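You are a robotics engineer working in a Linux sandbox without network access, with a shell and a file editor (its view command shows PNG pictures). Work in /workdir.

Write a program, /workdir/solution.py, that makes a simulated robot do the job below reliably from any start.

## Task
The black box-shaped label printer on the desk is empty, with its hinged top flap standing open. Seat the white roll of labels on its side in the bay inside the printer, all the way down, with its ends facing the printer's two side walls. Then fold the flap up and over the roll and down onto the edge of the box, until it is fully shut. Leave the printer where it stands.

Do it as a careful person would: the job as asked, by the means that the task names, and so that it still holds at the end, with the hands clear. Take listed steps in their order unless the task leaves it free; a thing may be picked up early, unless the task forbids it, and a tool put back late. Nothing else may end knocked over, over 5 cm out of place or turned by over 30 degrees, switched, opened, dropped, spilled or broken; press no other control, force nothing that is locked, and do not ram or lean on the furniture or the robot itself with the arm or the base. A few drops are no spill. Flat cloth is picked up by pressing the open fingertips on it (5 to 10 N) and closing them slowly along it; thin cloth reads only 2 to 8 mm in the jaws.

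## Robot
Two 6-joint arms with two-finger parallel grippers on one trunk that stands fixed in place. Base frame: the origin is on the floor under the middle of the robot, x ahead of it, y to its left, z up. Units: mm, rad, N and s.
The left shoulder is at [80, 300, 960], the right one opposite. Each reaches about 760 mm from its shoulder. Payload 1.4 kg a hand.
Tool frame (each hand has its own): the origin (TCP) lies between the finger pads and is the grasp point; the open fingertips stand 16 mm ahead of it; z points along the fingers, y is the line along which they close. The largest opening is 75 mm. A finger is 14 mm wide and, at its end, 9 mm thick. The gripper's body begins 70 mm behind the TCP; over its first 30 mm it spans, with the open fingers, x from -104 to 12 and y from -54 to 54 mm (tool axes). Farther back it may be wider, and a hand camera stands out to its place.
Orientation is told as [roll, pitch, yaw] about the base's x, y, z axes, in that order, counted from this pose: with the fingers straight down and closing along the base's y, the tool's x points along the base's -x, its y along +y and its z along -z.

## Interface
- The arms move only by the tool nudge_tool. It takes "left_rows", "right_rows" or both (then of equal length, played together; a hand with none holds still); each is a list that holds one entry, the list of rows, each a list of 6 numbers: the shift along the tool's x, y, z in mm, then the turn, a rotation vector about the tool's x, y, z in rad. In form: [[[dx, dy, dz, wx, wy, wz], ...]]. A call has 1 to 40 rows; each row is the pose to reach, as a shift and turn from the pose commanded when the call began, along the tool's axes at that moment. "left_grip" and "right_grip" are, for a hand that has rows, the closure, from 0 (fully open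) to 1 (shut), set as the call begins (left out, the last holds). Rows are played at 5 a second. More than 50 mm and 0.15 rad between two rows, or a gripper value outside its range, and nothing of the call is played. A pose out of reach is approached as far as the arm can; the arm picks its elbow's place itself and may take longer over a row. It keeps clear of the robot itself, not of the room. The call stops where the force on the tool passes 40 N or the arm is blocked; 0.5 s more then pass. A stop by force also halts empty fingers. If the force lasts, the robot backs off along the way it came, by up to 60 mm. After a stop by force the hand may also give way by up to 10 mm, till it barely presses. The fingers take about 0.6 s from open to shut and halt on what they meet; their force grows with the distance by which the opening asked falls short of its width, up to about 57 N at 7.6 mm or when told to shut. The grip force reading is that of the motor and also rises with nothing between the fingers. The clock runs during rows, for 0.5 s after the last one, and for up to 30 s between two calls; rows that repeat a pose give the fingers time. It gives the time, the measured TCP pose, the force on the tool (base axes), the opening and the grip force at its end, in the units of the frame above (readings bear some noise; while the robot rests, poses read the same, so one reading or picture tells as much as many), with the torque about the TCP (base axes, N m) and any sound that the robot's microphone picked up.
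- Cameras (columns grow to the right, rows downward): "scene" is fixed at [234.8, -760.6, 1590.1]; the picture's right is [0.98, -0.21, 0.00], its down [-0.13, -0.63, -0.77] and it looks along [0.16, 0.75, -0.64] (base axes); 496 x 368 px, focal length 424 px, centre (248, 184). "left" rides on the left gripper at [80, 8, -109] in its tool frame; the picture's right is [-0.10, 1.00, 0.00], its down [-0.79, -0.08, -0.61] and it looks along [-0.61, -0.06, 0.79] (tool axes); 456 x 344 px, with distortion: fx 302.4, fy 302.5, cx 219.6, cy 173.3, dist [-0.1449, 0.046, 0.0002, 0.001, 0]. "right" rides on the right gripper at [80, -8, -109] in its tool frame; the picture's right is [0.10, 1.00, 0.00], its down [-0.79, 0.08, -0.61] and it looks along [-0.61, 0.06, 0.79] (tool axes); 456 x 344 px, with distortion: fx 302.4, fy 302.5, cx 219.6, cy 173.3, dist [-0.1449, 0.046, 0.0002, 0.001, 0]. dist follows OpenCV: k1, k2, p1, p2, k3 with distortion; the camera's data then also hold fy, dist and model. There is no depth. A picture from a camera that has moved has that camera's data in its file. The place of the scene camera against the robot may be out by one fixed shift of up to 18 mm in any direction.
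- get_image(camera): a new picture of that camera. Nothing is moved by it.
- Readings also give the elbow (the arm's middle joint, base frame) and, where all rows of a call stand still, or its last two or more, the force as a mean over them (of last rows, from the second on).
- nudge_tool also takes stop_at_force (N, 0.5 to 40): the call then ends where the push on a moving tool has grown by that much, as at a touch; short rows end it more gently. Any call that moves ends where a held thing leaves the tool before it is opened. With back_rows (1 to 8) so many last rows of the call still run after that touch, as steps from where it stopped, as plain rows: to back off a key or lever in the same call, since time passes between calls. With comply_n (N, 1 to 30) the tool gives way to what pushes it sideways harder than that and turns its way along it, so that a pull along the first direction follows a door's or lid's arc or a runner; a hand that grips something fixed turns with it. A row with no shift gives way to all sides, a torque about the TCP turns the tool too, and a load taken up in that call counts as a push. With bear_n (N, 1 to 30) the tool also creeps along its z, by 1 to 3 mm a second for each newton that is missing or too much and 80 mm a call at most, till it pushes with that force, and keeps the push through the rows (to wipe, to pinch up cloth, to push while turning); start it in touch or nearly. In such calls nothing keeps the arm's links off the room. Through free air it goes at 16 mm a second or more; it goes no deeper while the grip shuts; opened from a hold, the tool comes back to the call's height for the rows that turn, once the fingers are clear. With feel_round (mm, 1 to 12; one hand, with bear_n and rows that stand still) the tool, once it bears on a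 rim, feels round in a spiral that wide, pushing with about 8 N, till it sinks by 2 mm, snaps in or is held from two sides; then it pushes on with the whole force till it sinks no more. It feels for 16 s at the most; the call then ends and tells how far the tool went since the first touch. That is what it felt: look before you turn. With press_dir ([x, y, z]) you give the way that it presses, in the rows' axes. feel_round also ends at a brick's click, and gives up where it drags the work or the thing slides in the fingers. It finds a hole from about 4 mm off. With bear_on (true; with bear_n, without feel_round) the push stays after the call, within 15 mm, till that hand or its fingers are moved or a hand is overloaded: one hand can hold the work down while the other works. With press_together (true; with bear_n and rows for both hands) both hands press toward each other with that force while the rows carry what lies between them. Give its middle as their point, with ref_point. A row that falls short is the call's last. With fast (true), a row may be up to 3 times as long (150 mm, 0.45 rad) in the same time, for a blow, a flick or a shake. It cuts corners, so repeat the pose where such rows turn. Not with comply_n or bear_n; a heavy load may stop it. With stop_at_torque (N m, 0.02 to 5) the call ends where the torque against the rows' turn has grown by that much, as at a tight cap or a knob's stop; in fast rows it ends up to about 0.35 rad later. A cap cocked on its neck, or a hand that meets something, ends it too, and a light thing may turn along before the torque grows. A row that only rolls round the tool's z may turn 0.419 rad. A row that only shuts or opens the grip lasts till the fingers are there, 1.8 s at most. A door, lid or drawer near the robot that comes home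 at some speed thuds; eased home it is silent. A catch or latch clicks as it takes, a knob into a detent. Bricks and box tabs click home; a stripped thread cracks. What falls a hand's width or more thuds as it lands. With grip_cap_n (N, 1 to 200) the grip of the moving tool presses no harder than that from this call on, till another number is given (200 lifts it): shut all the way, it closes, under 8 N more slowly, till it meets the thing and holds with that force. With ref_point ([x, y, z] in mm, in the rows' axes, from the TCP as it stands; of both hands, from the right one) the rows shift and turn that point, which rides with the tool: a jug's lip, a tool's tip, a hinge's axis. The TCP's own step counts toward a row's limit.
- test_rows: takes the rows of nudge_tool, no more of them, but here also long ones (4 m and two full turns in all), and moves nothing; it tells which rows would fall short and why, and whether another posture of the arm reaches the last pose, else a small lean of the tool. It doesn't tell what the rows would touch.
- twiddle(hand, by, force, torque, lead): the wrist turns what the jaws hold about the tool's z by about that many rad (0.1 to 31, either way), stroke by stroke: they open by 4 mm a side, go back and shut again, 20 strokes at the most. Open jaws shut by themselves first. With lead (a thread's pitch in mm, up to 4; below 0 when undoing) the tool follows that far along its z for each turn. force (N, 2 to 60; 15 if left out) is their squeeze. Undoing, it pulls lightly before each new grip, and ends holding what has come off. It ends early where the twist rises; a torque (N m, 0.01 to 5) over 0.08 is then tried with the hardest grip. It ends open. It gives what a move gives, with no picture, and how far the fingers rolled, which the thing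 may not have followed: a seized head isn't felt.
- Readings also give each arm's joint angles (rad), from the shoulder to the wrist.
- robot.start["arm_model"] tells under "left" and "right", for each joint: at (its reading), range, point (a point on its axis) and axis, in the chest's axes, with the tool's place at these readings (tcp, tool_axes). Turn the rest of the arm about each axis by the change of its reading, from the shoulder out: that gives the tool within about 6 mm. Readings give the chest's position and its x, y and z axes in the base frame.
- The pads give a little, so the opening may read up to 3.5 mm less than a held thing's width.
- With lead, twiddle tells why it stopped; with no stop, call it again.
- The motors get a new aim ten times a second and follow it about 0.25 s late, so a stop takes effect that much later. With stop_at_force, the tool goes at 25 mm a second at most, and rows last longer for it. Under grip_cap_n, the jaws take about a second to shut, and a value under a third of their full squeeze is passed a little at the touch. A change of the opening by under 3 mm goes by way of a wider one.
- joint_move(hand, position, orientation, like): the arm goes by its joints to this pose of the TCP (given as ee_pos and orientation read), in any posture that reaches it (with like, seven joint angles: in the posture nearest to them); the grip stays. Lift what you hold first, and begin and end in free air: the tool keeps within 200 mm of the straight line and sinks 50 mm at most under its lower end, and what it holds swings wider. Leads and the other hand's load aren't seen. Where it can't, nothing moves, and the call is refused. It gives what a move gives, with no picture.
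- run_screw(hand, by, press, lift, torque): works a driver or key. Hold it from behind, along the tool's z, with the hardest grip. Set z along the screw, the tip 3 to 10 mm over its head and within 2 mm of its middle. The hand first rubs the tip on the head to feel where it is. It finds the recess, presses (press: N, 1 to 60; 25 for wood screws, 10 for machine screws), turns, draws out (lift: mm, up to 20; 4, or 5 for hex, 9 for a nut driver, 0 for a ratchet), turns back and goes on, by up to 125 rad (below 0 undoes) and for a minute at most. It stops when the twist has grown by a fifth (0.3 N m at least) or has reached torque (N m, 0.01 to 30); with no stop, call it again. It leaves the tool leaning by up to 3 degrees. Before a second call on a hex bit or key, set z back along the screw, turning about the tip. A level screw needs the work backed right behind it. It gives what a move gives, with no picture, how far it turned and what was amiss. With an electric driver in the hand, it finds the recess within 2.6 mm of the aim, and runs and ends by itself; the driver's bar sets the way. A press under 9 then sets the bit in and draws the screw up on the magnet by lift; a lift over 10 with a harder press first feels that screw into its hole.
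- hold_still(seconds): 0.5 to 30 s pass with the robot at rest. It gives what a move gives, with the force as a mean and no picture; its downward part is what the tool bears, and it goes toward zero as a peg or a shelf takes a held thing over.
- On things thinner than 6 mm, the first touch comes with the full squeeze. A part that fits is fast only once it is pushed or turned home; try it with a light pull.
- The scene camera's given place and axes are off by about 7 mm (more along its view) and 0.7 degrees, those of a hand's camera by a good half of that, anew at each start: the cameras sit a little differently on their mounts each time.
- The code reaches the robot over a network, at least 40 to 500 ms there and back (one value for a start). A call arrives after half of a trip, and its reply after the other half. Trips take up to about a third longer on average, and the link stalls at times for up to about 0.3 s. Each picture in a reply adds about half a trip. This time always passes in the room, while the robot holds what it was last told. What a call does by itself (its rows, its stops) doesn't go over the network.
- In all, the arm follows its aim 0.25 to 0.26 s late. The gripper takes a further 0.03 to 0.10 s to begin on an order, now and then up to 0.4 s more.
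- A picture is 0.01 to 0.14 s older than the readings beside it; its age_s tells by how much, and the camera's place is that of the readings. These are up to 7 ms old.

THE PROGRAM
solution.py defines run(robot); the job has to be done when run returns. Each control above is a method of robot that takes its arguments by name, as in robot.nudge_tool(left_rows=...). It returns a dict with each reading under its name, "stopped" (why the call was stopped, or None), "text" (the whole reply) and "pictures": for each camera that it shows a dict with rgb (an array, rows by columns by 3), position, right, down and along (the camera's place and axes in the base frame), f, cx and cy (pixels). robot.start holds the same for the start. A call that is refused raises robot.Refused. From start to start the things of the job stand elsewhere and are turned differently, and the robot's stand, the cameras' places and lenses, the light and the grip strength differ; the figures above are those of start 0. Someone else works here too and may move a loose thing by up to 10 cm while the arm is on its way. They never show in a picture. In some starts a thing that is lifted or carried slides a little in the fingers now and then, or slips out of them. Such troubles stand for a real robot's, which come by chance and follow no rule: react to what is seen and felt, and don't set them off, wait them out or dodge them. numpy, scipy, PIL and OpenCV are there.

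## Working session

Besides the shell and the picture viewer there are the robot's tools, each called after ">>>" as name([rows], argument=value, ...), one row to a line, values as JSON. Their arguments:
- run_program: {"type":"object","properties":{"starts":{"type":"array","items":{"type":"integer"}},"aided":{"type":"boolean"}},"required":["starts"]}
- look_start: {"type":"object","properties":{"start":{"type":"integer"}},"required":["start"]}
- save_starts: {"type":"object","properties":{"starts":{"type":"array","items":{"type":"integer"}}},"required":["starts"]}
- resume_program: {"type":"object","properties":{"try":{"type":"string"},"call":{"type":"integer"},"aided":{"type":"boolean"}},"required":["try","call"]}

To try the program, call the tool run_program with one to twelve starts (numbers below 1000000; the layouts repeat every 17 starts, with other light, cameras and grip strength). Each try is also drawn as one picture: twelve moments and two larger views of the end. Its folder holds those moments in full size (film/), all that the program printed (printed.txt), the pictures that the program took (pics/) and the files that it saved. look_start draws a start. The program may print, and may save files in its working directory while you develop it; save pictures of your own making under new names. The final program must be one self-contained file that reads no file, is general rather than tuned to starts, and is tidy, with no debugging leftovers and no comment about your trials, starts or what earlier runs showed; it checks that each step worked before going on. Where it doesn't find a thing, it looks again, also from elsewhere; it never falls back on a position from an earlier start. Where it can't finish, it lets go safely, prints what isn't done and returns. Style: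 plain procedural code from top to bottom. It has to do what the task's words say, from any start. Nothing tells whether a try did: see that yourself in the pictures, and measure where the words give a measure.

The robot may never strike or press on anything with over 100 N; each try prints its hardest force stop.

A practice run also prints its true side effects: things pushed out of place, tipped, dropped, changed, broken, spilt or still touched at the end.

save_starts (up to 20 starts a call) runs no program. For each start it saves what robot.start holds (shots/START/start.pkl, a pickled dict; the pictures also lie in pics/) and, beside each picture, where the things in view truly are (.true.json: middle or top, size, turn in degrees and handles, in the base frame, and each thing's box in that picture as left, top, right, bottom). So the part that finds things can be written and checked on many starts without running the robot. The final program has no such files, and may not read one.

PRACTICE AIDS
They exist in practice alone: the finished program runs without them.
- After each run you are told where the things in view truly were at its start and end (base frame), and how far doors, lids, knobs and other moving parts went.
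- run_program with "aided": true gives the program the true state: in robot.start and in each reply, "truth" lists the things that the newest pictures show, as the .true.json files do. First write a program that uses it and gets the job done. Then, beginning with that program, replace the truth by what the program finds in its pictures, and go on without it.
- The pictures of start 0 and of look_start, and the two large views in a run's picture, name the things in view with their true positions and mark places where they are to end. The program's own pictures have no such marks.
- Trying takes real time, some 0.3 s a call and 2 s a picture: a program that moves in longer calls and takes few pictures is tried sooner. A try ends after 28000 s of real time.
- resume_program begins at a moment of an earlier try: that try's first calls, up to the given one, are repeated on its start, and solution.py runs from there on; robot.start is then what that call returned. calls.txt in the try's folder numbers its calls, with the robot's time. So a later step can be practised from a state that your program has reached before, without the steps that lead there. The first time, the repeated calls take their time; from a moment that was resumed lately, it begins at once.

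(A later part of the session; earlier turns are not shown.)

>>> run_program(starts=[1015,1016,1017,1018,1019,1020,1021,1023,1024,1027,1030,1031], aided=false)

```text
start 1015: the program ran to its end; ended at 203 s after 74 calls; force stops 0; side effects: none; picture: runs/030_start1015/film.png
truly, at the start (base frame, mm): label roll middle [438.0, -136.0, 785.0], turned 79.0 degrees; label printer roll bay top [535.0, 180.0, 758.0], turned -90.0 degrees; label printer lid middle [643.0, 180.0, 906.0], turned to 100.0 degrees (shut 0.0, open 100.0); label feed button middle [418.0, 152.0, 790.0], slid to -0.0 (shut 0.0, open 2.0); label printer middle [508.0, 180.0, 787.0], turned -90.0 degrees; middle desk drawer middle [500.0, 275.0, 654.0], slid to 0.0 (shut 0.0, open 320.0); right desk drawer middle [500.0, -354.0, 654.0], slid to 0.0 (shut 0.0, open 320.0); rubber stamp middle [650.0, -500.0, 789.0], turned -55.0 degrees; whiteboard eraser middle [710.0, 225.0, 764.0], turned -66.0 degrees; notebook middle [720.0, -360.0, 756.0], turned -99.0 degrees; label printer cord middle [682.0, 129.0, 760.0]; mouse middle [760.0, 340.0, 766.0], turned -90.0 degrees; number pad clear key middle [724.0, 491.0, 761.0], slid to -0.0 (shut 0.0, open 2.0); stapler arm middle [766.0, -161.0, 791.0], turned to -0.0 degrees (shut 0.0, open 9.0); right mouse button middle [790.0, 327.0, 767.0], slid to -0.0 (shut 0.0, open 1.0); left mouse button middle [790.0, 353.0, 767.0], slid to -0.0 (shut 0.0, open 1.0)
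truly, at the end (base frame, mm): label roll middle [532.0, 181.0, 793.0], turned 90.0 degrees; label printer lid middle [512.0, 180.0, 857.0], turned to -0.0 degrees (shut 0.0, open 100.0); label feed button middle [418.0, 152.0, 790.0], slid to -0.0 (shut 0.0, open 2.0); label printer middle [508.0, 180.0, 787.0], turned -90.0 degrees; right desk drawer middle [500.0, -354.0, 654.0], slid to 0.0 (shut 0.0, open 320.0); middle desk drawer middle [500.0, 275.0, 654.0], slid to 0.0 (shut 0.0, open 320.0)
truly, parts that move: label printer lid turns from 0 (shut) to 100 (open) degrees: 100 at the start, -0 to 100 on the way, -0 at the end; label feed button slides from 0 (shut) to 2 (open) mm: -0 at the start, -0 to -0 on the way, -0 at the end; middle desk drawer slides from 0 (shut) to 320 (open) mm: 0 at the start, 0 to 0 on the way, 0 at the end; right desk drawer slides from 0 (shut) to 320 (open) mm: 0 at the start, 0 to 0 on the way, 0 at the end; number pad clear key slides from 0 (shut) to 2 (open) mm: -0 at the start, -0 to -0 on the way, -0 at the end; stapler arm turns from 0 (shut) to 9 (open) degrees: -0 at the start, -0 to -0 on the way, -0 at the end; right mouse button slides from 0 (shut) to 1 (open) mm: -0 at the start, -0 to -0 on the way, -0 at the end; left mouse button slides from 0 (shut) to 1 (open) mm: -0 at the start, -0 to -0 on the way, -0 at the end
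Done: the roll is seated and the lid is shut.

start 1016: the program ran to its end; ended at 334 s after 153 calls; force stops 0; side effects: none; picture: runs/030_start1016/film.png
truly, at the start (base frame, mm): label roll middle [446.0, -205.0, 785.0], turned 28.0 degrees; label printer roll bay top [485.0, 130.0, 758.0], turned -90.0 degrees; label printer lid middle [593.0, 130.0, 906.0], turned to 100.0 degrees (shut 0.0, open 100.0); label printer middle [458.0, 130.0, 787.0], turned -90.0 degrees; label feed button middle [368.0, 102.0, 790.0], slid to -0.0 (shut 0.0, open 2.0); whiteboard eraser middle [660.0, 175.0, 764.0], turned -66.0 degrees; notebook middle [670.0, -410.0, 756.0], turned -99.0 degrees; mouse middle [710.0, 290.0, 766.0], turned -90.0 degrees; rubber stamp middle [600.0, -550.0, 789.0], turned -55.0 degrees; stapler arm middle [716.0, -211.0, 791.0], turned to -0.0 degrees (shut 0.0, open 9.0); label printer cord middle [632.0, 79.0, 760.0]; stapler middle [715.0, -210.0, 766.0], turned -62.0 degrees; right mouse button middle [740.0, 277.0, 767.0], slid to -0.0 (shut 0.0, open 1.0); left arrow key middle [674.0, 565.0, 761.0], slid to -0.0 (shut 0.0, open 2.0); mug middle [670.0, -20.0, 797.0], turned -120.0 degrees; print key middle [674.0, 589.0, 761.0], slid to -0.0 (shut 0.0, open 2.0)
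truly, at the end (base frame, mm): label roll middle [489.0, 128.0, 793.0], turned 90.0 degrees; label printer lid middle [462.0, 130.0, 857.0], turned to -0.0 degrees (shut 0.0, open 100.0); label feed button middle [368.0, 102.0, 790.0], slid to -0.0 (shut 0.0, open 2.0); label printer middle [458.0, 130.0, 787.0], turned -90.0 degrees; middle desk drawer middle [450.0, 225.0, 654.0], slid to 0.0 (shut 0.0, open 320.0); right desk drawer middle [450.0, -404.0, 654.0], slid to 0.0 (shut 0.0, open 320.0)
truly, parts that move: label printer lid turns from 0 (shut) to 100 (open) degrees: 100 at the start, -0 to 100 on the way, -0 at the end; label feed button slides from 0 (shut) to 2 (open) mm: -0 at the start, -0 to -0 on the way, -0 at the end; stapler arm turns from 0 (shut) to 9 (open) degrees: -0 at the start, -0 to -0 on the way, -0 at the end; right mouse button slides from 0 (shut) to 1 (open) mm: -0 at the start, -0 to -0 on the way, -0 at the end; left arrow key slides from 0 (shut) to 2 (open) mm: -0 at the start, -0 to -0 on the way, -0 at the end; print key slides from 0 (shut) to 2 (open) mm: -0 at the start, -0 to -0 on the way, -0 at the end; middle desk drawer slides from 0 (shut) to 320 (open) mm: 0 at the start, 0 to 0 on the way, 0 at the end; right desk drawer slides from 0 (shut) to 320 (open) mm: 0 at the start, 0 to 0 on the way, 0 at the end
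The left hand's move ended early: stopped in row 10 (left hand): the held thing left the tool; the commanded pose is now the measured one
The left hand's move ended early: stopped in row 13 (left hand): the held thing left the tool; the commanded pose is now the measured one
The right hand's move ended early: stopped in row 9 (right hand): the held thing left the tool; the commanded pose is now the measured one
Done: the roll is seated and the lid is shut.

start 1017: the program ran to its end; ended at 188 s after 73 calls; force stops 0; side effects: none; picture: runs/030_start1017/film.png
truly, at the start (base frame, mm): label roll middle [455.0, -95.0, 785.0], turned 40.0 degrees; label printer roll bay top [585.0, 130.0, 758.0], turned -90.0 degrees; label printer lid middle [693.0, 130.0, 906.0], turned to 100.0 degrees (shut 0.0, open 100.0); label feed button middle [468.0, 102.0, 790.0], slid to -0.0 (shut 0.0, open 2.0); label printer middle [558.0, 130.0, 787.0], turned -90.0 degrees; middle desk drawer middle [550.0, 225.0, 654.0], slid to 0.0 (shut 0.0, open 320.0); right desk drawer middle [550.0, -404.0, 654.0], slid to 0.0 (shut 0.0, open 320.0); whiteboard eraser middle [760.0, 175.0, 764.0], turned -66.0 degrees; notebook middle [770.0, -410.0, 756.0], turned -99.0 degrees; label printer cord middle [732.0, 79.0, 760.0]; mouse middle [810.0, 290.0, 766.0], turned -90.0 degrees; number pad clear key middle [774.0, 441.0, 761.0], slid to -0.0 (shut 0.0, open 2.0); number pad plus key middle [794.0, 412.0, 761.0], slid to -0.0 (shut 0.0, open 2.0); number pad dot key middle [794.0, 431.0, 761.0], slid to -0.0 (shut 0.0, open 2.0); stapler arm middle [816.0, -211.0, 791.0], turned to -0.0 degrees (shut 0.0, open 9.0); number pad zero key middle [794.0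, 460.0, 761.0], slid to -0.0 (shut 0.0, open 2.0)
truly, at the end (base frame, mm): label roll middle [585.0, 129.0, 793.0], turned 90.0 degrees; label printer lid middle [562.0, 130.0, 857.0], turned to -0.0 degrees (shut 0.0, open 100.0); label feed button middle [468.0, 102.0, 790.0], slid to -0.0 (shut 0.0, open 2.0); label printer middle [558.0, 130.0, 787.0], turned -90.0 degrees; right desk drawer middle [550.0, -404.0, 654.0], slid to 0.0 (shut 0.0, open 320.0); middle desk drawer middle [550.0, 225.0, 654.0], slid to 0.0 (shut 0.0, open 320.0)
truly, parts that move: label printer lid turns from 0 (shut) to 100 (open) degrees: 100 at the start, -0 to 100 on the way, -0 at the end; label feed button slides from 0 (shut) to 2 (open) mm: -0 at the start, -0 to -0 on the way, -0 at the end; middle desk drawer slides from 0 (shut) to 320 (open) mm: 0 at the start, 0 to 0 on the way, 0 at the end; right desk drawer slides from 0 (shut) to 320 (open) mm: 0 at the start, 0 to 0 on the way, 0 at the end; number pad clear key slides from 0 (shut) to 2 (open) mm: -0 at the start, -0 to -0 on the way, -0 at the end; number pad plus key slides from 0 (shut) to 2 (open) mm: -0 at the start, -0 to -0 on the way, -0 at the end; number pad dot key slides from 0 (shut) to 2 (open) mm: -0 at the start, -0 to -0 on the way, -0 at the end; stapler arm turns from 0 (shut) to 9 (open) degrees: -0 at the start, -0 to -0 on the way, -0 at the end
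Done: the roll is seated and the lid is shut.

start 1018: the program ran to its end; ended at 247 s after 99 calls; force stops 0; side effects: none; picture: runs/030_start1018/film.png
truly, at the start (base frame, mm): label roll middle [430.0, -148.0, 785.0], turned -107.0 degrees; label printer lid middle [643.0, 130.0, 906.0], turned to 100.0 degrees (shut 0.0, open 100.0); label printer middle [508.0, 130.0, 787.0], turned -90.0 degrees; label feed button middle [418.0, 102.0, 790.0], slid to -0.0 (shut 0.0, open 2.0); middle desk drawer middle [500.0, 225.0, 654.0], slid to 0.0 (shut 0.0, open 320.0); right desk drawer middle [500.0, -404.0, 654.0], slid to 0.0 (shut 0.0, open 320.0); whiteboard eraser middle [710.0, 175.0, 764.0], turned -66.0 degrees; notebook middle [720.0, -410.0, 756.0], turned -99.0 degrees; mouse middle [760.0, 290.0, 766.0], turned -90.0 degrees; rubber stamp middle [650.0, -550.0, 789.0], turned -55.0 degrees; number pad clear key middle [724.0, 441.0, 761.0], slid to -0.0 (shut 0.0, open 2.0); label printer cord middle [682.0, 79.0, 760.0]; number pad plus key middle [744.0, 412.0, 761.0], slid to -0.0 (shut 0.0, open 2.0); stapler arm middle [766.0, -211.0, 791.0], turned to -0.0 degrees (shut 0.0, open 9.0); stapler middle [765.0, -210.0, 766.0], turned -62.0 degrees; left mouse button middle [790.0, 303.0, 767.0], slid to -0.0 (shut 0.0, open 1.0)
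truly, at the end (base frame, mm): label roll middle [536.0, 128.0, 793.0], turned -90.0 degrees; label printer lid middle [512.0, 130.0, 857.0], turned to -0.0 degrees (shut 0.0, open 100.0); label feed button middle [418.0, 102.0, 790.0], slid to -0.0 (shut 0.0, open 2.0); label printer middle [508.0, 130.0, 787.0], turned -90.0 degrees; right desk drawer middle [500.0, -404.0, 654.0], slid to 0.0 (shut 0.0, open 320.0); middle desk drawer middle [500.0, 225.0, 654.0], slid to 0.0 (shut 0.0, open 320.0)
truly, parts that move: label printer lid turns from 0 (shut) to 100 (open) degrees: 100 at the start, -0 to 100 on the way, -0 at the end; label feed button slides from 0 (shut) to 2 (open) mm: -0 at the start, -0 to -0 on the way, -0 at the end; middle desk drawer slides from 0 (shut) to 320 (open) mm: 0 at the start, 0 to 0 on the way, 0 at the end; right desk drawer slides from 0 (shut) to 320 (open) mm: 0 at the start, 0 to 0 on the way, 0 at the end; number pad clear key slides from 0 (shut) to 2 (open) mm: -0 at the start, -0 to -0 on the way, -0 at the end; number pad plus key slides from 0 (shut) to 2 (open) mm: -0 at the start, -0 to -0 on the way, -0 at the end; stapler arm turns from 0 (shut) to 9 (open) degrees: -0 at the start, -0 to -0 on the way, -0 at the end; left mouse button slides from 0 (shut) to 1 (open) mm: -0 at the start, -0 to -0 on the way, -0 at the end
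Done: the roll is seated and the lid is shut.

start 1019: the program ran to its end; ended at 201 s after 79 calls; force stops 0; side effects: none; picture: runs/030_start1019/film.png
truly, at the start (base frame, mm): label roll middle [390.0, -136.0, 785.0], turned -83.0 degrees; label printer roll bay top [535.0, 180.0, 758.0], turned -90.0 degrees; label printer lid middle [643.0, 180.0, 906.0], turned to 100.0 degrees (shut 0.0, open 100.0); label feed button middle [418.0, 152.0, 790.0], slid to -0.0 (shut 0.0, open 2.0); label printer middle [508.0, 180.0, 787.0], turned -90.0 degrees; middle desk drawer middle [500.0, 275.0, 654.0], slid to 0.0 (shut 0.0, open 320.0); right desk drawer middle [500.0, -354.0, 654.0], slid to 0.0 (shut 0.0, open 320.0); whiteboard eraser middle [710.0, 225.0, 764.0], turned -66.0 degrees; label printer cord middle [682.0, 129.0, 760.0]; notebook middle [720.0, -360.0, 756.0], turned -99.0 degrees; mouse middle [760.0, 340.0, 766.0], turned -90.0 degrees; stapler arm middle [766.0, -161.0, 791.0], turned to -0.0 degrees (shut 0.0, open 9.0); stapler middle [765.0, -160.0, 766.0], turned -62.0 degrees; ink pad middle [675.0, -600.0, 758.0], turned -90.0 degrees; mug middle [720.0, 30.0, 797.0], turned -120.0 degrees; right arrow key middle [724.0, 556.0, 761.0], slid to -0.0 (shut 0.0, open 2.0)
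truly, at the end (base frame, mm): label roll middle [535.0, 181.0, 793.0], turned -89.0 degrees; label printer lid middle [512.0, 180.0, 857.0], turned to -0.0 degrees (shut 0.0, open 100.0); label feed button middle [418.0, 152.0, 790.0], slid to -0.0 (shut 0.0, open 2.0); label printer middle [508.0, 180.0, 787.0], turned -90.0 degrees; middle desk drawer middle [500.0, 275.0, 654.0], slid to 0.0 (shut 0.0, open 320.0); right desk drawer middle [500.0, -354.0, 654.0], slid to 0.0 (shut 0.0, open 320.0)
truly, parts that move: label printer lid turns from 0 (shut) to 100 (open) degrees: 100 at the start, -0 to 100 on the way, -0 at the end; label feed button slides from 0 (shut) to 2 (open) mm: -0 at the start, -0 to -0 on the way, -0 at the end; middle desk drawer slides from 0 (shut) to 320 (open) mm: 0 at the start, 0 to 0 on the way, 0 at the end; right desk drawer slides from 0 (shut) to 320 (open) mm: 0 at the start, 0 to 0 on the way, 0 at the end; stapler arm turns from 0 (shut) to 9 (open) degrees: -0 at the start, -0 to -0 on the way, -0 at the end; right arrow key slides from 0 (shut) to 2 (open) mm: -0 at the start, -0 to -0 on the way, -0 at the end; right mouse button slides from 0 (shut) to 1 (open) mm: -0 at the start, -0 to -0 on the way, -0 at the end; left mouse button slides from 0 (shut) to 1 (open) mm: -0 at the start, -0 to -0 on the way, -0 at the end
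Done: the roll is seated and the lid is shut.

start 1020: the program ran to its end; ended at 224 s after 86 calls; force stops 0; side effects: none; picture: runs/030_start1020/film.png
truly, at the start (base frame, mm): label roll middle [493.0, -307.0, 785.0], turned 100.0 degrees; label printer roll bay top [535.0, 80.0, 758.0], turned -90.0 degrees; label printer lid middle [643.0, 80.0, 906.0], turned to 100.0 degrees (shut 0.0, open 100.0); label printer middle [508.0, 80.0, 787.0], turned -90.0 degrees; label feed button middle [418.0, 52.0, 790.0], slid to -0.0 (shut 0.0, open 2.0); middle desk drawer middle [500.0, 175.0, 654.0], slid to 0.0 (shut 0.0, open 320.0); right desk drawer middle [500.0, -454.0, 654.0], slid to 0.0 (shut 0.0, open 320.0); rubber stamp middle [650.0, -600.0, 789.0], turned -55.0 degrees; mouse middle [760.0, 240.0, 766.0], turned -90.0 degrees; whiteboard eraser middle [710.0, 125.0, 764.0], turned -66.0 degrees; ink pad middle [675.0, -700.0, 758.0], turned -90.0 degrees; left mouse button middle [790.0, 253.0, 767.0], slid to -0.0 (shut 0.0, open 1.0); right mouse button middle [790.0, 227.0, 767.0], slid to -0.0 (shut 0.0, open 1.0); notebook middle [720.0, -460.0, 756.0], turned -99.0 degrees
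truly, at the end (base frame, mm): label roll middle [539.0, 80.0, 793.0], turned -90.0 degrees; label printer lid middle [512.0, 80.0, 857.0], turned to -0.0 degrees (shut 0.0, open 100.0); label feed button middle [418.0, 52.0, 790.0], slid to -0.0 (shut 0.0, open 2.0); label printer middle [508.0, 80.0, 787.0], turned -90.0 degrees; right desk drawer middle [500.0, -454.0, 654.0], slid to 0.0 (shut 0.0, open 320.0); middle desk drawer middle [500.0, 175.0, 654.0], slid to 0.0 (shut 0.0, open 320.0)
truly, parts that move: label printer lid turns from 0 (shut) to 100 (open) degrees: 100 at the start, -0 to 100 on the way, -0 at the end; label feed button slides from 0 (shut) to 2 (open) mm: -0 at the start, -0 to -0 on the way, -0 at the end; middle desk drawer slides from 0 (shut) to 320 (open) mm: 0 at the start, 0 to 0 on the way, 0 at the end; right desk drawer slides from 0 (shut) to 320 (open) mm: 0 at the start, 0 to 0 on the way, 0 at the end; left mouse button slides from 0 (shut) to 1 (open) mm: -0 at the start, -0 to -0 on the way, -0 at the end; right mouse button slides from 0 (shut) to 1 (open) mm: -0 at the start, -0 to -0 on the way, -0 at the end; number pad plus key slides from 0 (shut) to 2 (open) mm: -0 at the start, -0 to -0 on the way, -0 at the end; number pad clear key slides from 0 (shut) to 2 (open) mm: -0 at the start, -0 to -0 on the way, -0 at the end
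Done: the roll is seated and the lid is shut.

start 1021: the program ran to its end; ended at 264 s after 107 calls; force stops 0; side effects: none; picture: runs/030_start1021/film.png
truly, at the start (base frame, mm): label roll middle [431.0, -152.0, 785.0], turned 135.0 degrees; label printer roll bay top [535.0, 130.0, 758.0], turned -90.0 degrees; label printer lid middle [643.0, 130.0, 906.0], turned to 100.0 degrees (shut 0.0, open 100.0); label printer middle [508.0, 130.0, 787.0], turned -90.0 degrees; label feed button middle [418.0, 102.0, 790.0], slid to -0.0 (shut 0.0, open 2.0); middle desk drawer middle [500.0, 225.0, 654.0], slid to 0.0 (shut 0.0, open 320.0); whiteboard eraser middle [710.0, 175.0, 764.0], turned -66.0 degrees; notebook middle [720.0, -410.0, 756.0], turned -99.0 degrees; mouse middle [760.0, 290.0, 766.0], turned -90.0 degrees; number pad clear key middle [724.0, 441.0, 761.0], slid to -0.0 (shut 0.0, open 2.0); label printer cord middle [682.0, 79.0, 760.0]; stapler arm middle [766.0, -211.0, 791.0], turned to -0.0 degrees (shut 0.0, open 9.0); stapler middle [765.0, -210.0, 766.0], turned -62.0 degrees; right mouse button middle [790.0, 277.0, 767.0], slid to -0.0 (shut 0.0, open 1.0); up arrow key middle [724.0, 545.0, 761.0], slid to -0.0 (shut 0.0, open 2.0); left arrow key middle [724.0, 565.0, 761.0], slid to -0.0 (shut 0.0, open 2.0)
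truly, at the end (base frame, mm): label roll middle [536.0, 129.0, 793.0], turned 90.0 degrees; label printer lid middle [512.0, 130.0, 857.0], turned to -0.0 degrees (shut 0.0, open 100.0); label feed button middle [418.0, 102.0, 790.0], slid to -0.0 (shut 0.0, open 2.0); label printer middle [508.0, 130.0, 787.0], turned -90.0 degrees; right desk drawer middle [500.0, -404.0, 654.0], slid to 0.0 (shut 0.0, open 320.0); middle desk drawer middle [500.0, 225.0, 654.0], slid to 0.0 (shut 0.0, open 320.0)
truly, parts that move: label printer lid turns from 0 (shut) to 100 (open) degrees: 100 at the start, -0 to 100 on the way, -0 at the end; label feed button slides from 0 (shut) to 2 (open) mm: -0 at the start, -0 to -0 on the way, -0 at the end; middle desk drawer slides from 0 (shut) to 320 (open) mm: 0 at the start, 0 to 0 on the way, 0 at the end; number pad clear key slides from 0 (shut) to 2 (open) mm: -0 at the start, -0 to -0 on the way, -0 at the end; stapler arm turns from 0 (shut) to 9 (open) degrees: -0 at the start, -0 to -0 on the way, -0 at the end; right mouse button slides from 0 (shut) to 1 (open) mm: -0 at the start, -0 to -0 on the way, -0 at the end; up arrow key slides from 0 (shut) to 2 (open) mm: -0 at the start, -0 to -0 on the way, -0 at the end; left arrow key slides from 0 (shut) to 2 (open) mm: -0 at the start, -0 to -0 on the way, -0 at the end
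Done: the roll is seated and the lid is shut.

start 1023: the program ran to its end; ended at 260 s after 105 calls; force stops 0; side effects: none; picture: runs/030_start1023/film.png
truly, at the start (base frame, mm): label roll middle [546.0, -181.0, 785.0], turned -61.0 degrees; label printer roll bay top [535.0, 80.0, 758.0], turned -90.0 degrees; label printer lid middle [643.0, 80.0, 906.0], turned to 100.0 degrees (shut 0.0, open 100.0); label printer middle [508.0, 80.0, 787.0], turned -90.0 degrees; middle desk drawer middle [500.0, 175.0, 654.0], slid to 0.0 (shut 0.0, open 320.0); right desk drawer middle [500.0, -454.0, 654.0], slid to 0.0 (shut 0.0, open 320.0); number pad clear key middle [724.0, 391.0, 761.0], slid to -0.0 (shut 0.0, open 2.0); number pad plus key middle [744.0, 362.0, 761.0], slid to -0.0 (shut 0.0, open 2.0); mouse middle [760.0, 240.0, 766.0], turned -90.0 degrees; number pad dot key middle [744.0, 381.0, 761.0], slid to -0.0 (shut 0.0, open 2.0); whiteboard eraser middle [710.0, 125.0, 764.0], turned -66.0 degrees; notebook middle [720.0, -460.0, 756.0], turned -99.0 degrees; right arrow key middle [724.0, 456.0, 761.0], slid to -0.0 (shut 0.0, open 2.0); number pad zero key middle [744.0, 410.0, 761.0], slid to -0.0 (shut 0.0, open 2.0); down arrow key middle [724.0, 476.0, 761.0], slid to -0.0 (shut 0.0, open 2.0); number pad dash key middle [765.0, 362.0, 761.0], slid to -0.0 (shut 0.0, open 2.0)
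truly, at the end (base frame, mm): label roll middle [539.0, 78.0, 793.0], turned -90.0 degrees; label printer lid middle [512.0, 80.0, 857.0], turned to -0.0 degrees (shut 0.0, open 100.0); label feed button middle [418.0, 52.0, 790.0], slid to -0.0 (shut 0.0, open 2.0); label printer middle [508.0, 80.0, 787.0], turned -90.0 degrees; right desk drawer middle [500.0, -454.0, 654.0], slid to 0.0 (shut 0.0, open 320.0); middle desk drawer middle [500.0, 175.0, 654.0], slid to 0.0 (shut 0.0, open 320.0)
truly, parts that move: label printer lid turns from 0 (shut) to 100 (open) degrees: 100 at the start, -0 to 100 on the way, -0 at the end; middle desk drawer slides from 0 (shut) to 320 (open) mm: 0 at the start, 0 to 0 on the way, 0 at the end; right desk drawer slides from 0 (shut) to 320 (open) mm: 0 at the start, 0 to 0 on the way, 0 at the end; number pad clear key slides from 0 (shut) to 2 (open) mm: -0 at the start, -0 to -0 on the way, -0 at the end; number pad plus key slides from 0 (shut) to 2 (open) mm: -0 at the start, -0 to -0 on the way, -0 at the end; number pad dot key slides from 0 (shut) to 2 (open) mm: -0 at the start, -0 to -0 on the way, -0 at the end; right arrow key slides from 0 (shut) to 2 (open) mm: -0 at the start, -0 to -0 on the way, -0 at the end; number pad zero key slides from 0 (shut) to 2 (open) mm: -0 at the start, -0 to -0 on the way, -0 at the end
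Done: the roll is seated and the lid is shut.

start 1024: the program ran to its end; ended at 258 s after 93 calls; force stops 0; side effects: none; picture: runs/030_start1024/film.png
truly, at the start (base frame, mm): label roll middle [601.0, -143.0, 785.0], turned 117.0 degrees; label printer lid middle [693.0, 130.0, 906.0], turned to 100.0 degrees (shut 0.0, open 100.0); label feed button middle [468.0, 102.0, 790.0], slid to -0.0 (shut 0.0, open 2.0); label printer middle [558.0, 130.0, 787.0], turned -90.0 degrees; middle desk drawer middle [550.0, 225.0, 654.0], slid to 0.0 (shut 0.0, open 320.0); right desk drawer middle [550.0, -404.0, 654.0], slid to 0.0 (shut 0.0, open 320.0); whiteboard eraser middle [760.0, 175.0, 764.0], turned -66.0 degrees; rubber stamp middle [700.0, -550.0, 789.0], turned -55.0 degrees; notebook middle [770.0, -410.0, 756.0], turned -99.0 degrees; mouse middle [810.0, 290.0, 766.0], turned -90.0 degrees; label printer cord middle [732.0, 79.0, 760.0]; number pad clear key middle [774.0, 441.0, 761.0], slid to -0.0 (shut 0.0, open 2.0); number pad plus key middle [794.0, 412.0, 761.0], slid to -0.0 (shut 0.0, open 2.0); number pad dot key middle [794.0, 431.0, 761.0], slid to -0.0 (shut 0.0, open 2.0); stapler arm middle [816.0, -211.0, 791.0], turned to -0.0 degrees (shut 0.0, open 9.0); number pad zero key middle [794.0, 460.0, 761.0], slid to -0.0 (shut 0.0, open 2.0)
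truly, at the end (base frame, mm): label roll middle [587.0, 128.0, 793.0], turned 90.0 degrees; label printer lid middle [562.0, 130.0, 857.0], turned to -0.0 degrees (shut 0.0, open 100.0); label feed button middle [468.0, 102.0, 790.0], slid to -0.0 (shut 0.0, open 2.0); label printer middle [558.0, 130.0, 787.0], turned -90.0 degrees; right desk drawer middle [550.0, -404.0, 654.0], slid to 0.0 (shut 0.0, open 320.0); middle desk drawer middle [550.0, 225.0, 654.0], slid to 0.0 (shut 0.0, open 320.0)
truly, parts that move: label printer lid turns from 0 (shut) to 100 (open) degrees: 100 at the start, -0 to 100 on the way, -0 at the end; label feed button slides from 0 (shut) to 2 (open) mm: -0 at the start, -0 to -0 on the way, -0 at the end; middle desk drawer slides from 0 (shut) to 320 (open) mm: 0 at the start, 0 to 0 on the way, 0 at the end; right desk drawer slides from 0 (shut) to 320 (open) mm: 0 at the start, 0 to 0 on the way, 0 at the end; number pad clear key slides from 0 (shut) to 2 (open) mm: -0 at the start, -0 to -0 on the way, -0 at the end; number pad plus key slides from 0 (shut) to 2 (open) mm: -0 at the start, -0 to -0 on the way, -0 at the end; number pad dot key slides from 0 (shut) to 2 (open) mm: -0 at the start, -0 to -0 on the way, -0 at the end; stapler arm turns from 0 (shut) to 9 (open) degrees: -0 at the start, -0 to -0 on the way, -0 at the end
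Done: the roll is seated and the lid is shut.

start 1027: the program ran to its end; ended at 201 s after 85 calls; force stops 0; side effects: none; picture: runs/030_start1027/film.png
truly, at the start (base frame, mm): label roll middle [437.0, -133.0, 785.0], turned -127.0 degrees; label printer roll bay top [535.0, 130.0, 758.0], turned -90.0 degrees; label printer lid middle [643.0, 130.0, 906.0], turned to 100.0 degrees (shut 0.0, open 100.0); label printer middle [508.0, 130.0, 787.0], turned -90.0 degrees; label feed button middle [418.0, 102.0, 790.0], slid to -0.0 (shut 0.0, open 2.0); middle desk drawer middle [500.0, 225.0, 654.0], slid to 0.0 (shut 0.0, open 320.0); right desk drawer middle [500.0, -404.0, 654.0], slid to 0.0 (shut 0.0, open 320.0); whiteboard eraser middle [710.0, 175.0, 764.0], turned -66.0 degrees; notebook middle [720.0, -410.0, 756.0], turned -99.0 degrees; rubber stamp middle [650.0, -550.0, 789.0], turned -55.0 degrees; mouse middle [760.0, 290.0, 766.0], turned -90.0 degrees; number pad clear key middle [724.0, 441.0, 761.0], slid to -0.0 (shut 0.0, open 2.0); label printer cord middle [682.0, 79.0, 760.0]; stapler arm middle [766.0, -211.0, 791.0], turned to -0.0 degrees (shut 0.0, open 9.0); stapler middle [765.0, -210.0, 766.0], turned -62.0 degrees; right mouse button middle [790.0, 277.0, 767.0], slid to -0.0 (shut 0.0, open 1.0)
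truly, at the end (base frame, mm): label roll middle [538.0, 131.0, 793.0], turned -90.0 degrees; label printer lid middle [512.0, 130.0, 857.0], turned to -0.0 degrees (shut 0.0, open 100.0); label feed button middle [418.0, 102.0, 790.0], slid to -0.0 (shut 0.0, open 2.0); label printer middle [508.0, 130.0, 787.0], turned -90.0 degrees; middle desk drawer middle [500.0, 225.0, 654.0], slid to 0.0 (shut 0.0, open 320.0); right desk drawer middle [500.0, -404.0, 654.0], slid to 0.0 (shut 0.0, open 320.0)
truly, parts that move: label printer lid turns from 0 (shut) to 100 (open) degrees: 100 at the start, -0 to 100 on the way, -0 at the end; label feed button slides from 0 (shut) to 2 (open) mm: -0 at the start, -0 to -0 on the way, -0 at the end; middle desk drawer slides from 0 (shut) to 320 (open) mm: 0 at the start, 0 to 0 on the way, 0 at the end; right desk drawer slides from 0 (shut) to 320 (open) mm: 0 at the start, 0 to 0 on the way, 0 at the end; number pad clear key slides from 0 (shut) to 2 (open) mm: -0 at the start, -0 to -0 on the way, -0 at the end; stapler arm turns from 0 (shut) to 9 (open) degrees: -0 at the start, -0 to -0 on the way, -0 at the end; right mouse button slides from 0 (shut) to 1 (open) mm: -0 at the start, -0 to -0 on the way, -0 at the end; number pad plus key slides from 0 (shut) to 2 (open) mm: -0 at the start, -0 to -0 on the way, -0 at the end
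Done: the roll is seated and the lid is shut.

start 1030: the program ran to its end; ended at 279 s after 111 calls; force stops 0; side effects: none; picture: runs/030_start1030/film.png
truly, at the start (base frame, mm): label roll middle [421.0, -234.0, 785.0], turned -157.0 degrees; label printer roll bay top [535.0, 80.0, 758.0], turned -90.0 degrees; label printer lid middle [643.0, 80.0, 906.0], turned to 100.0 degrees (shut 0.0, open 100.0); label printer middle [508.0, 80.0, 787.0], turned -90.0 degrees; middle desk drawer middle [500.0, 175.0, 654.0], slid to 0.0 (shut 0.0, open 320.0); right desk drawer middle [500.0, -454.0, 654.0], slid to 0.0 (shut 0.0, open 320.0); mouse middle [760.0, 240.0, 766.0], turned -90.0 degrees; whiteboard eraser middle [710.0, 125.0, 764.0], turned -66.0 degrees; notebook middle [720.0, -460.0, 756.0], turned -99.0 degrees; stapler arm middle [766.0, -261.0, 791.0], turned to -0.0 degrees (shut 0.0, open 9.0); stapler middle [765.0, -260.0, 766.0], turned -62.0 degrees; rubber stamp middle [650.0, -600.0, 789.0], turned -55.0 degrees; left mouse button middle [790.0, 253.0, 767.0], slid to -0.0 (shut 0.0, open 1.0); label printer cord middle [682.0, 29.0, 760.0]; right mouse button middle [790.0, 227.0, 767.0], slid to -0.0 (shut 0.0, open 1.0); mug middle [720.0, -70.0, 797.0], turned -120.0 degrees
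truly, at the end (base frame, mm): label roll middle [539.0, 78.0, 793.0], turned -90.0 degrees; label printer lid middle [512.0, 80.0, 857.0], turned to -0.0 degrees (shut 0.0, open 100.0); label feed button middle [418.0, 52.0, 790.0], slid to -0.0 (shut 0.0, open 2.0); label printer middle [508.0, 80.0, 787.0], turned -90.0 degrees; right desk drawer middle [500.0, -454.0, 654.0], slid to 0.0 (shut 0.0, open 320.0); middle desk drawer middle [500.0, 175.0, 654.0], slid to 0.0 (shut 0.0, open 320.0)
truly, parts that move: label printer lid turns from 0 (shut) to 100 (open) degrees: 100 at the start, -0 to 100 on the way, -0 at the end; middle desk drawer slides from 0 (shut) to 320 (open) mm: 0 at the start, 0 to 0 on the way, 0 at the end; right desk drawer slides from 0 (shut) to 320 (open) mm: 0 at the start, 0 to 0 on the way, 0 at the end; stapler arm turns from 0 (shut) to 9 (open) degrees: -0 at the start, -0 to -0 on the way, -0 at the end; left mouse button slides from 0 (shut) to 1 (open) mm: -0 at the start, -0 to -0 on the way, -0 at the end; right mouse button slides from 0 (shut) to 1 (open) mm: -0 at the start, -0 to -0 on the way, -0 at the end; label feed button slides from 0 (shut) to 2 (open) mm: -0 at the start, -0 to -0 on the way, -0 at the end; number pad plus key slides from 0 (shut) to 2 (open) mm: -0 at the start, -0 to -0 on the way, -0 at the end
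Done: the roll is seated and the lid is shut.

start 1031: the program ran to its end; ended at 248 s after 83 calls; force stops 0; side effects: none; picture: runs/030_start1031/film.png
truly, at the start (base frame, mm): label roll middle [470.0, -133.0, 785.0], turned 146.0 degrees; label printer roll bay top [585.0, 130.0, 758.0], turned -90.0 degrees; label printer lid middle [693.0, 130.0, 906.0], turned to 100.0 degrees (shut 0.0, open 100.0); label feed button middle [468.0, 102.0, 790.0], slid to -0.0 (shut 0.0, open 2.0); label printer middle [558.0, 130.0, 787.0], turned -90.0 degrees; middle desk drawer middle [550.0, 225.0, 654.0], slid to 0.0 (shut 0.0, open 320.0); right desk drawer middle [550.0, -404.0, 654.0], slid to 0.0 (shut 0.0, open 320.0); whiteboard eraser middle [760.0, 175.0, 764.0], turned -66.0 degrees; rubber stamp middle [700.0, -550.0, 789.0], turned -55.0 degrees; notebook middle [770.0, -410.0, 756.0], turned -99.0 degrees; mouse middle [810.0, 290.0, 766.0], turned -90.0 degrees; label printer cord middle [732.0, 79.0, 760.0]; number pad clear key middle [774.0, 441.0, 761.0], slid to -0.0 (shut 0.0, open 2.0); number pad plus key middle [794.0, 412.0, 761.0], slid to -0.0 (shut 0.0, open 2.0); number pad dot key middle [794.0, 431.0, 761.0], slid to -0.0 (shut 0.0, open 2.0); stapler arm middle [816.0, -211.0, 791.0], turned to -0.0 degrees (shut 0.0, open 9.0)
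truly, at the end (base frame, mm): label roll middle [589.0, 128.0, 793.0], turned 90.0 degrees; label printer lid middle [562.0, 130.0, 857.0], turned to -0.0 degrees (shut 0.0, open 100.0); label feed button middle [468.0, 102.0, 790.0], slid to -0.0 (shut 0.0, open 2.0); label printer middle [558.0, 130.0, 787.0], turned -90.0 degrees; right desk drawer middle [550.0, -404.0, 654.0], slid to 0.0 (shut 0.0, open 320.0); middle desk drawer middle [550.0, 225.0, 654.0], slid to 0.0 (shut 0.0, open 320.0)
truly, parts that move: label printer lid turns from 0 (shut) to 100 (open) degrees: 100 at the start, -0 to 100 on the way, -0 at the end; label feed button slides from 0 (shut) to 2 (open) mm: -0 at the start, -0 to -0 on the way, -0 at the end; middle desk drawer slides from 0 (shut) to 320 (open) mm: 0 at the start, 0 to 0 on the way, 0 at the end; right desk drawer slides from 0 (shut) to 320 (open) mm: 0 at the start, 0 to 0 on the way, 0 at the end; number pad clear key slides from 0 (shut) to 2 (open) mm: -0 at the start, -0 to -0 on the way, -0 at the end; number pad plus key slides from 0 (shut) to 2 (open) mm: -0 at the start, -0 to -0 on the way, -0 at the end; number pad dot key slides from 0 (shut) to 2 (open) mm: -0 at the start, -0 to -0 on the way, -0 at the end; stapler arm turns from 0 (shut) to 9 (open) degrees: -0 at the start, -0 to -0 on the way, -0 at the end
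Done: the roll is seated and the lid is shut.
```

View /workdir/runs/030_start1016/film.png

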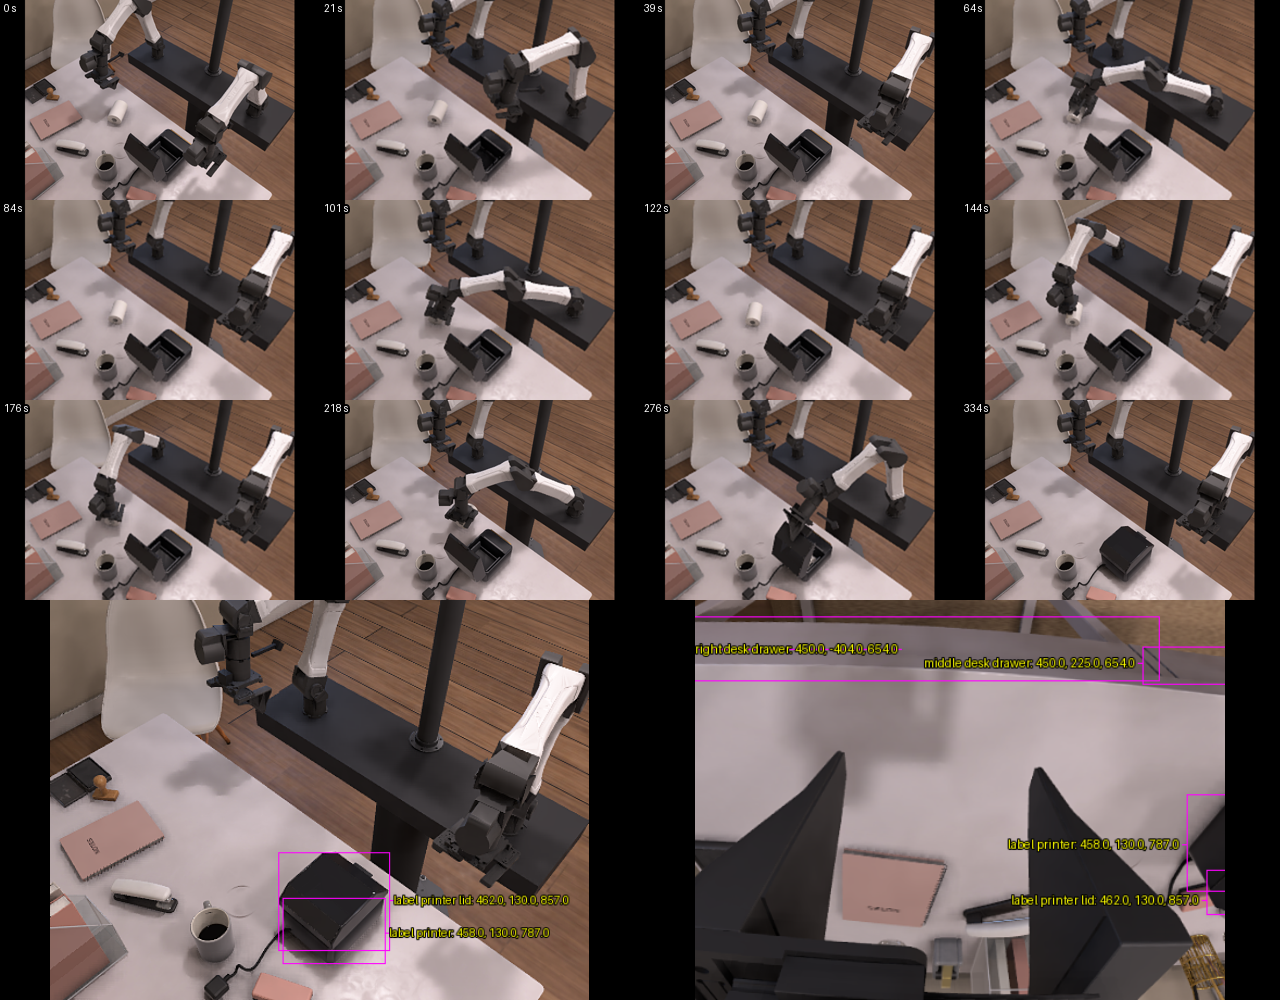

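```bash
cd /workdir; cmp solution.py runs/030_start1016/solution.py && echo same; python3 - <<'E'
import cv2,glob,numpy as np
ims=[]
for f in sorted(glob.glob('/workdir/runs/030_start*/film.png')):
    im=cv2.imread(f)[600:1000,50:590]; im=cv2.resize(im,(324,240),interpolation=cv2.INTER_AREA)
    cv2.putText(im,f.split('start')[1][:4],(4,18),0,0.6,(255,255,255),2); ims.append(im)
cv2.imwrite('/tmp/ends.png',np.vstack([np.hstack(ims[i:i+4]) for i in range(0,12,4)]))
E
```

```text
same
```

View /tmp/ends.png

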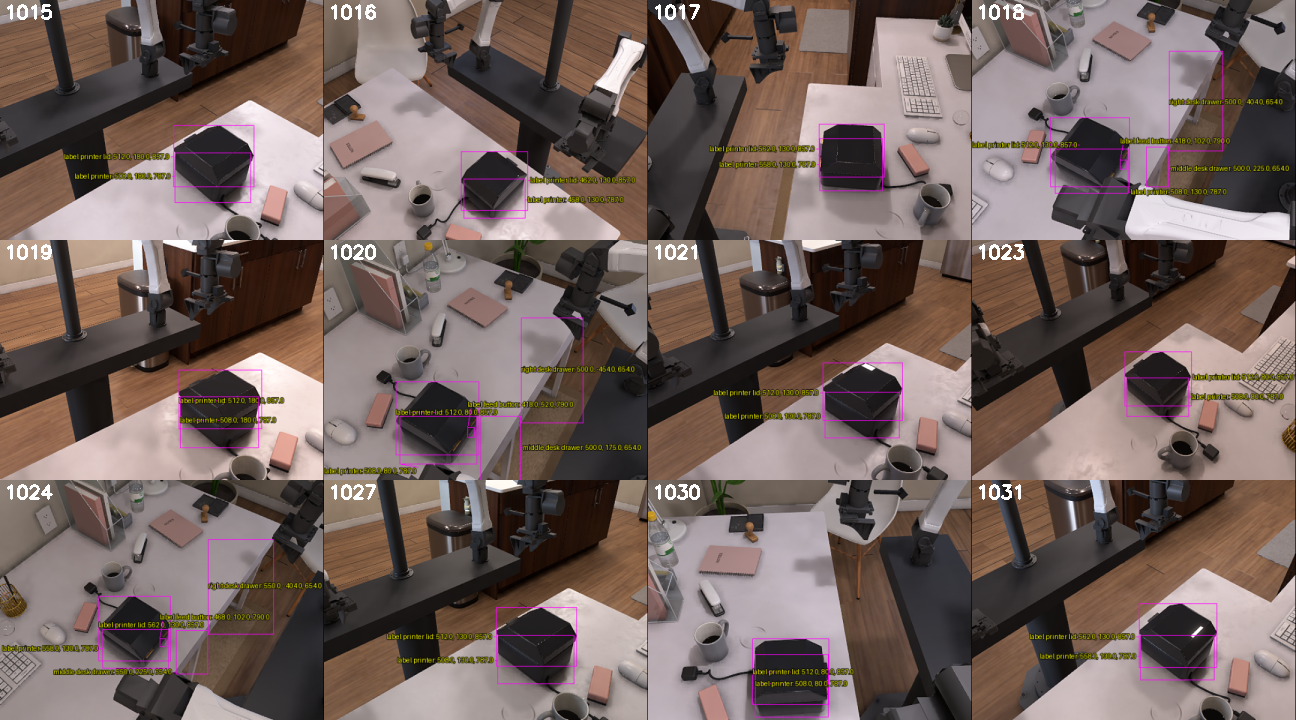

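```bash
cd /workdir && cmp solution.py dev/sol_final2.bak && echo same && wc solution.py && python3 dev/lint.py; ls runs | tail -5
```

```text
same
 1446  8951 68482 solution.py
unused globals {'run'}
arm_balls shadows {'x'}
spread shadows {'along'}
fit_edges shadows {'x'}
lid_corners shadows {'y', 'x', 'z'}
box_corners shadows {'y', 'x', 'side'}
circle shadows {'x', 'radius'}
top_face shadows {'z'}
roll_outline unused {'view'}
finger_edges shadows {'side'}
scan shadows {'y', 'x'}
refit_printer shadows {'y'}
find_roll_in shadows {'x'}
look_scene shadows {'radius'}
calibrate_joints shadows {'x'}
locate_printer shadows {'y', 'side'}
see_roll_in_printer shadows {'y', 'x'}
line_up shadows {'x', 'z'}
plan_staging shadows {'y', 'x'}
seat_roll shadows {'along'}
get_ready shadows {'y'}
attrs stored never read set()
[]
030_start1023
030_start1024
030_start1027
030_start1030
030_start1031
```

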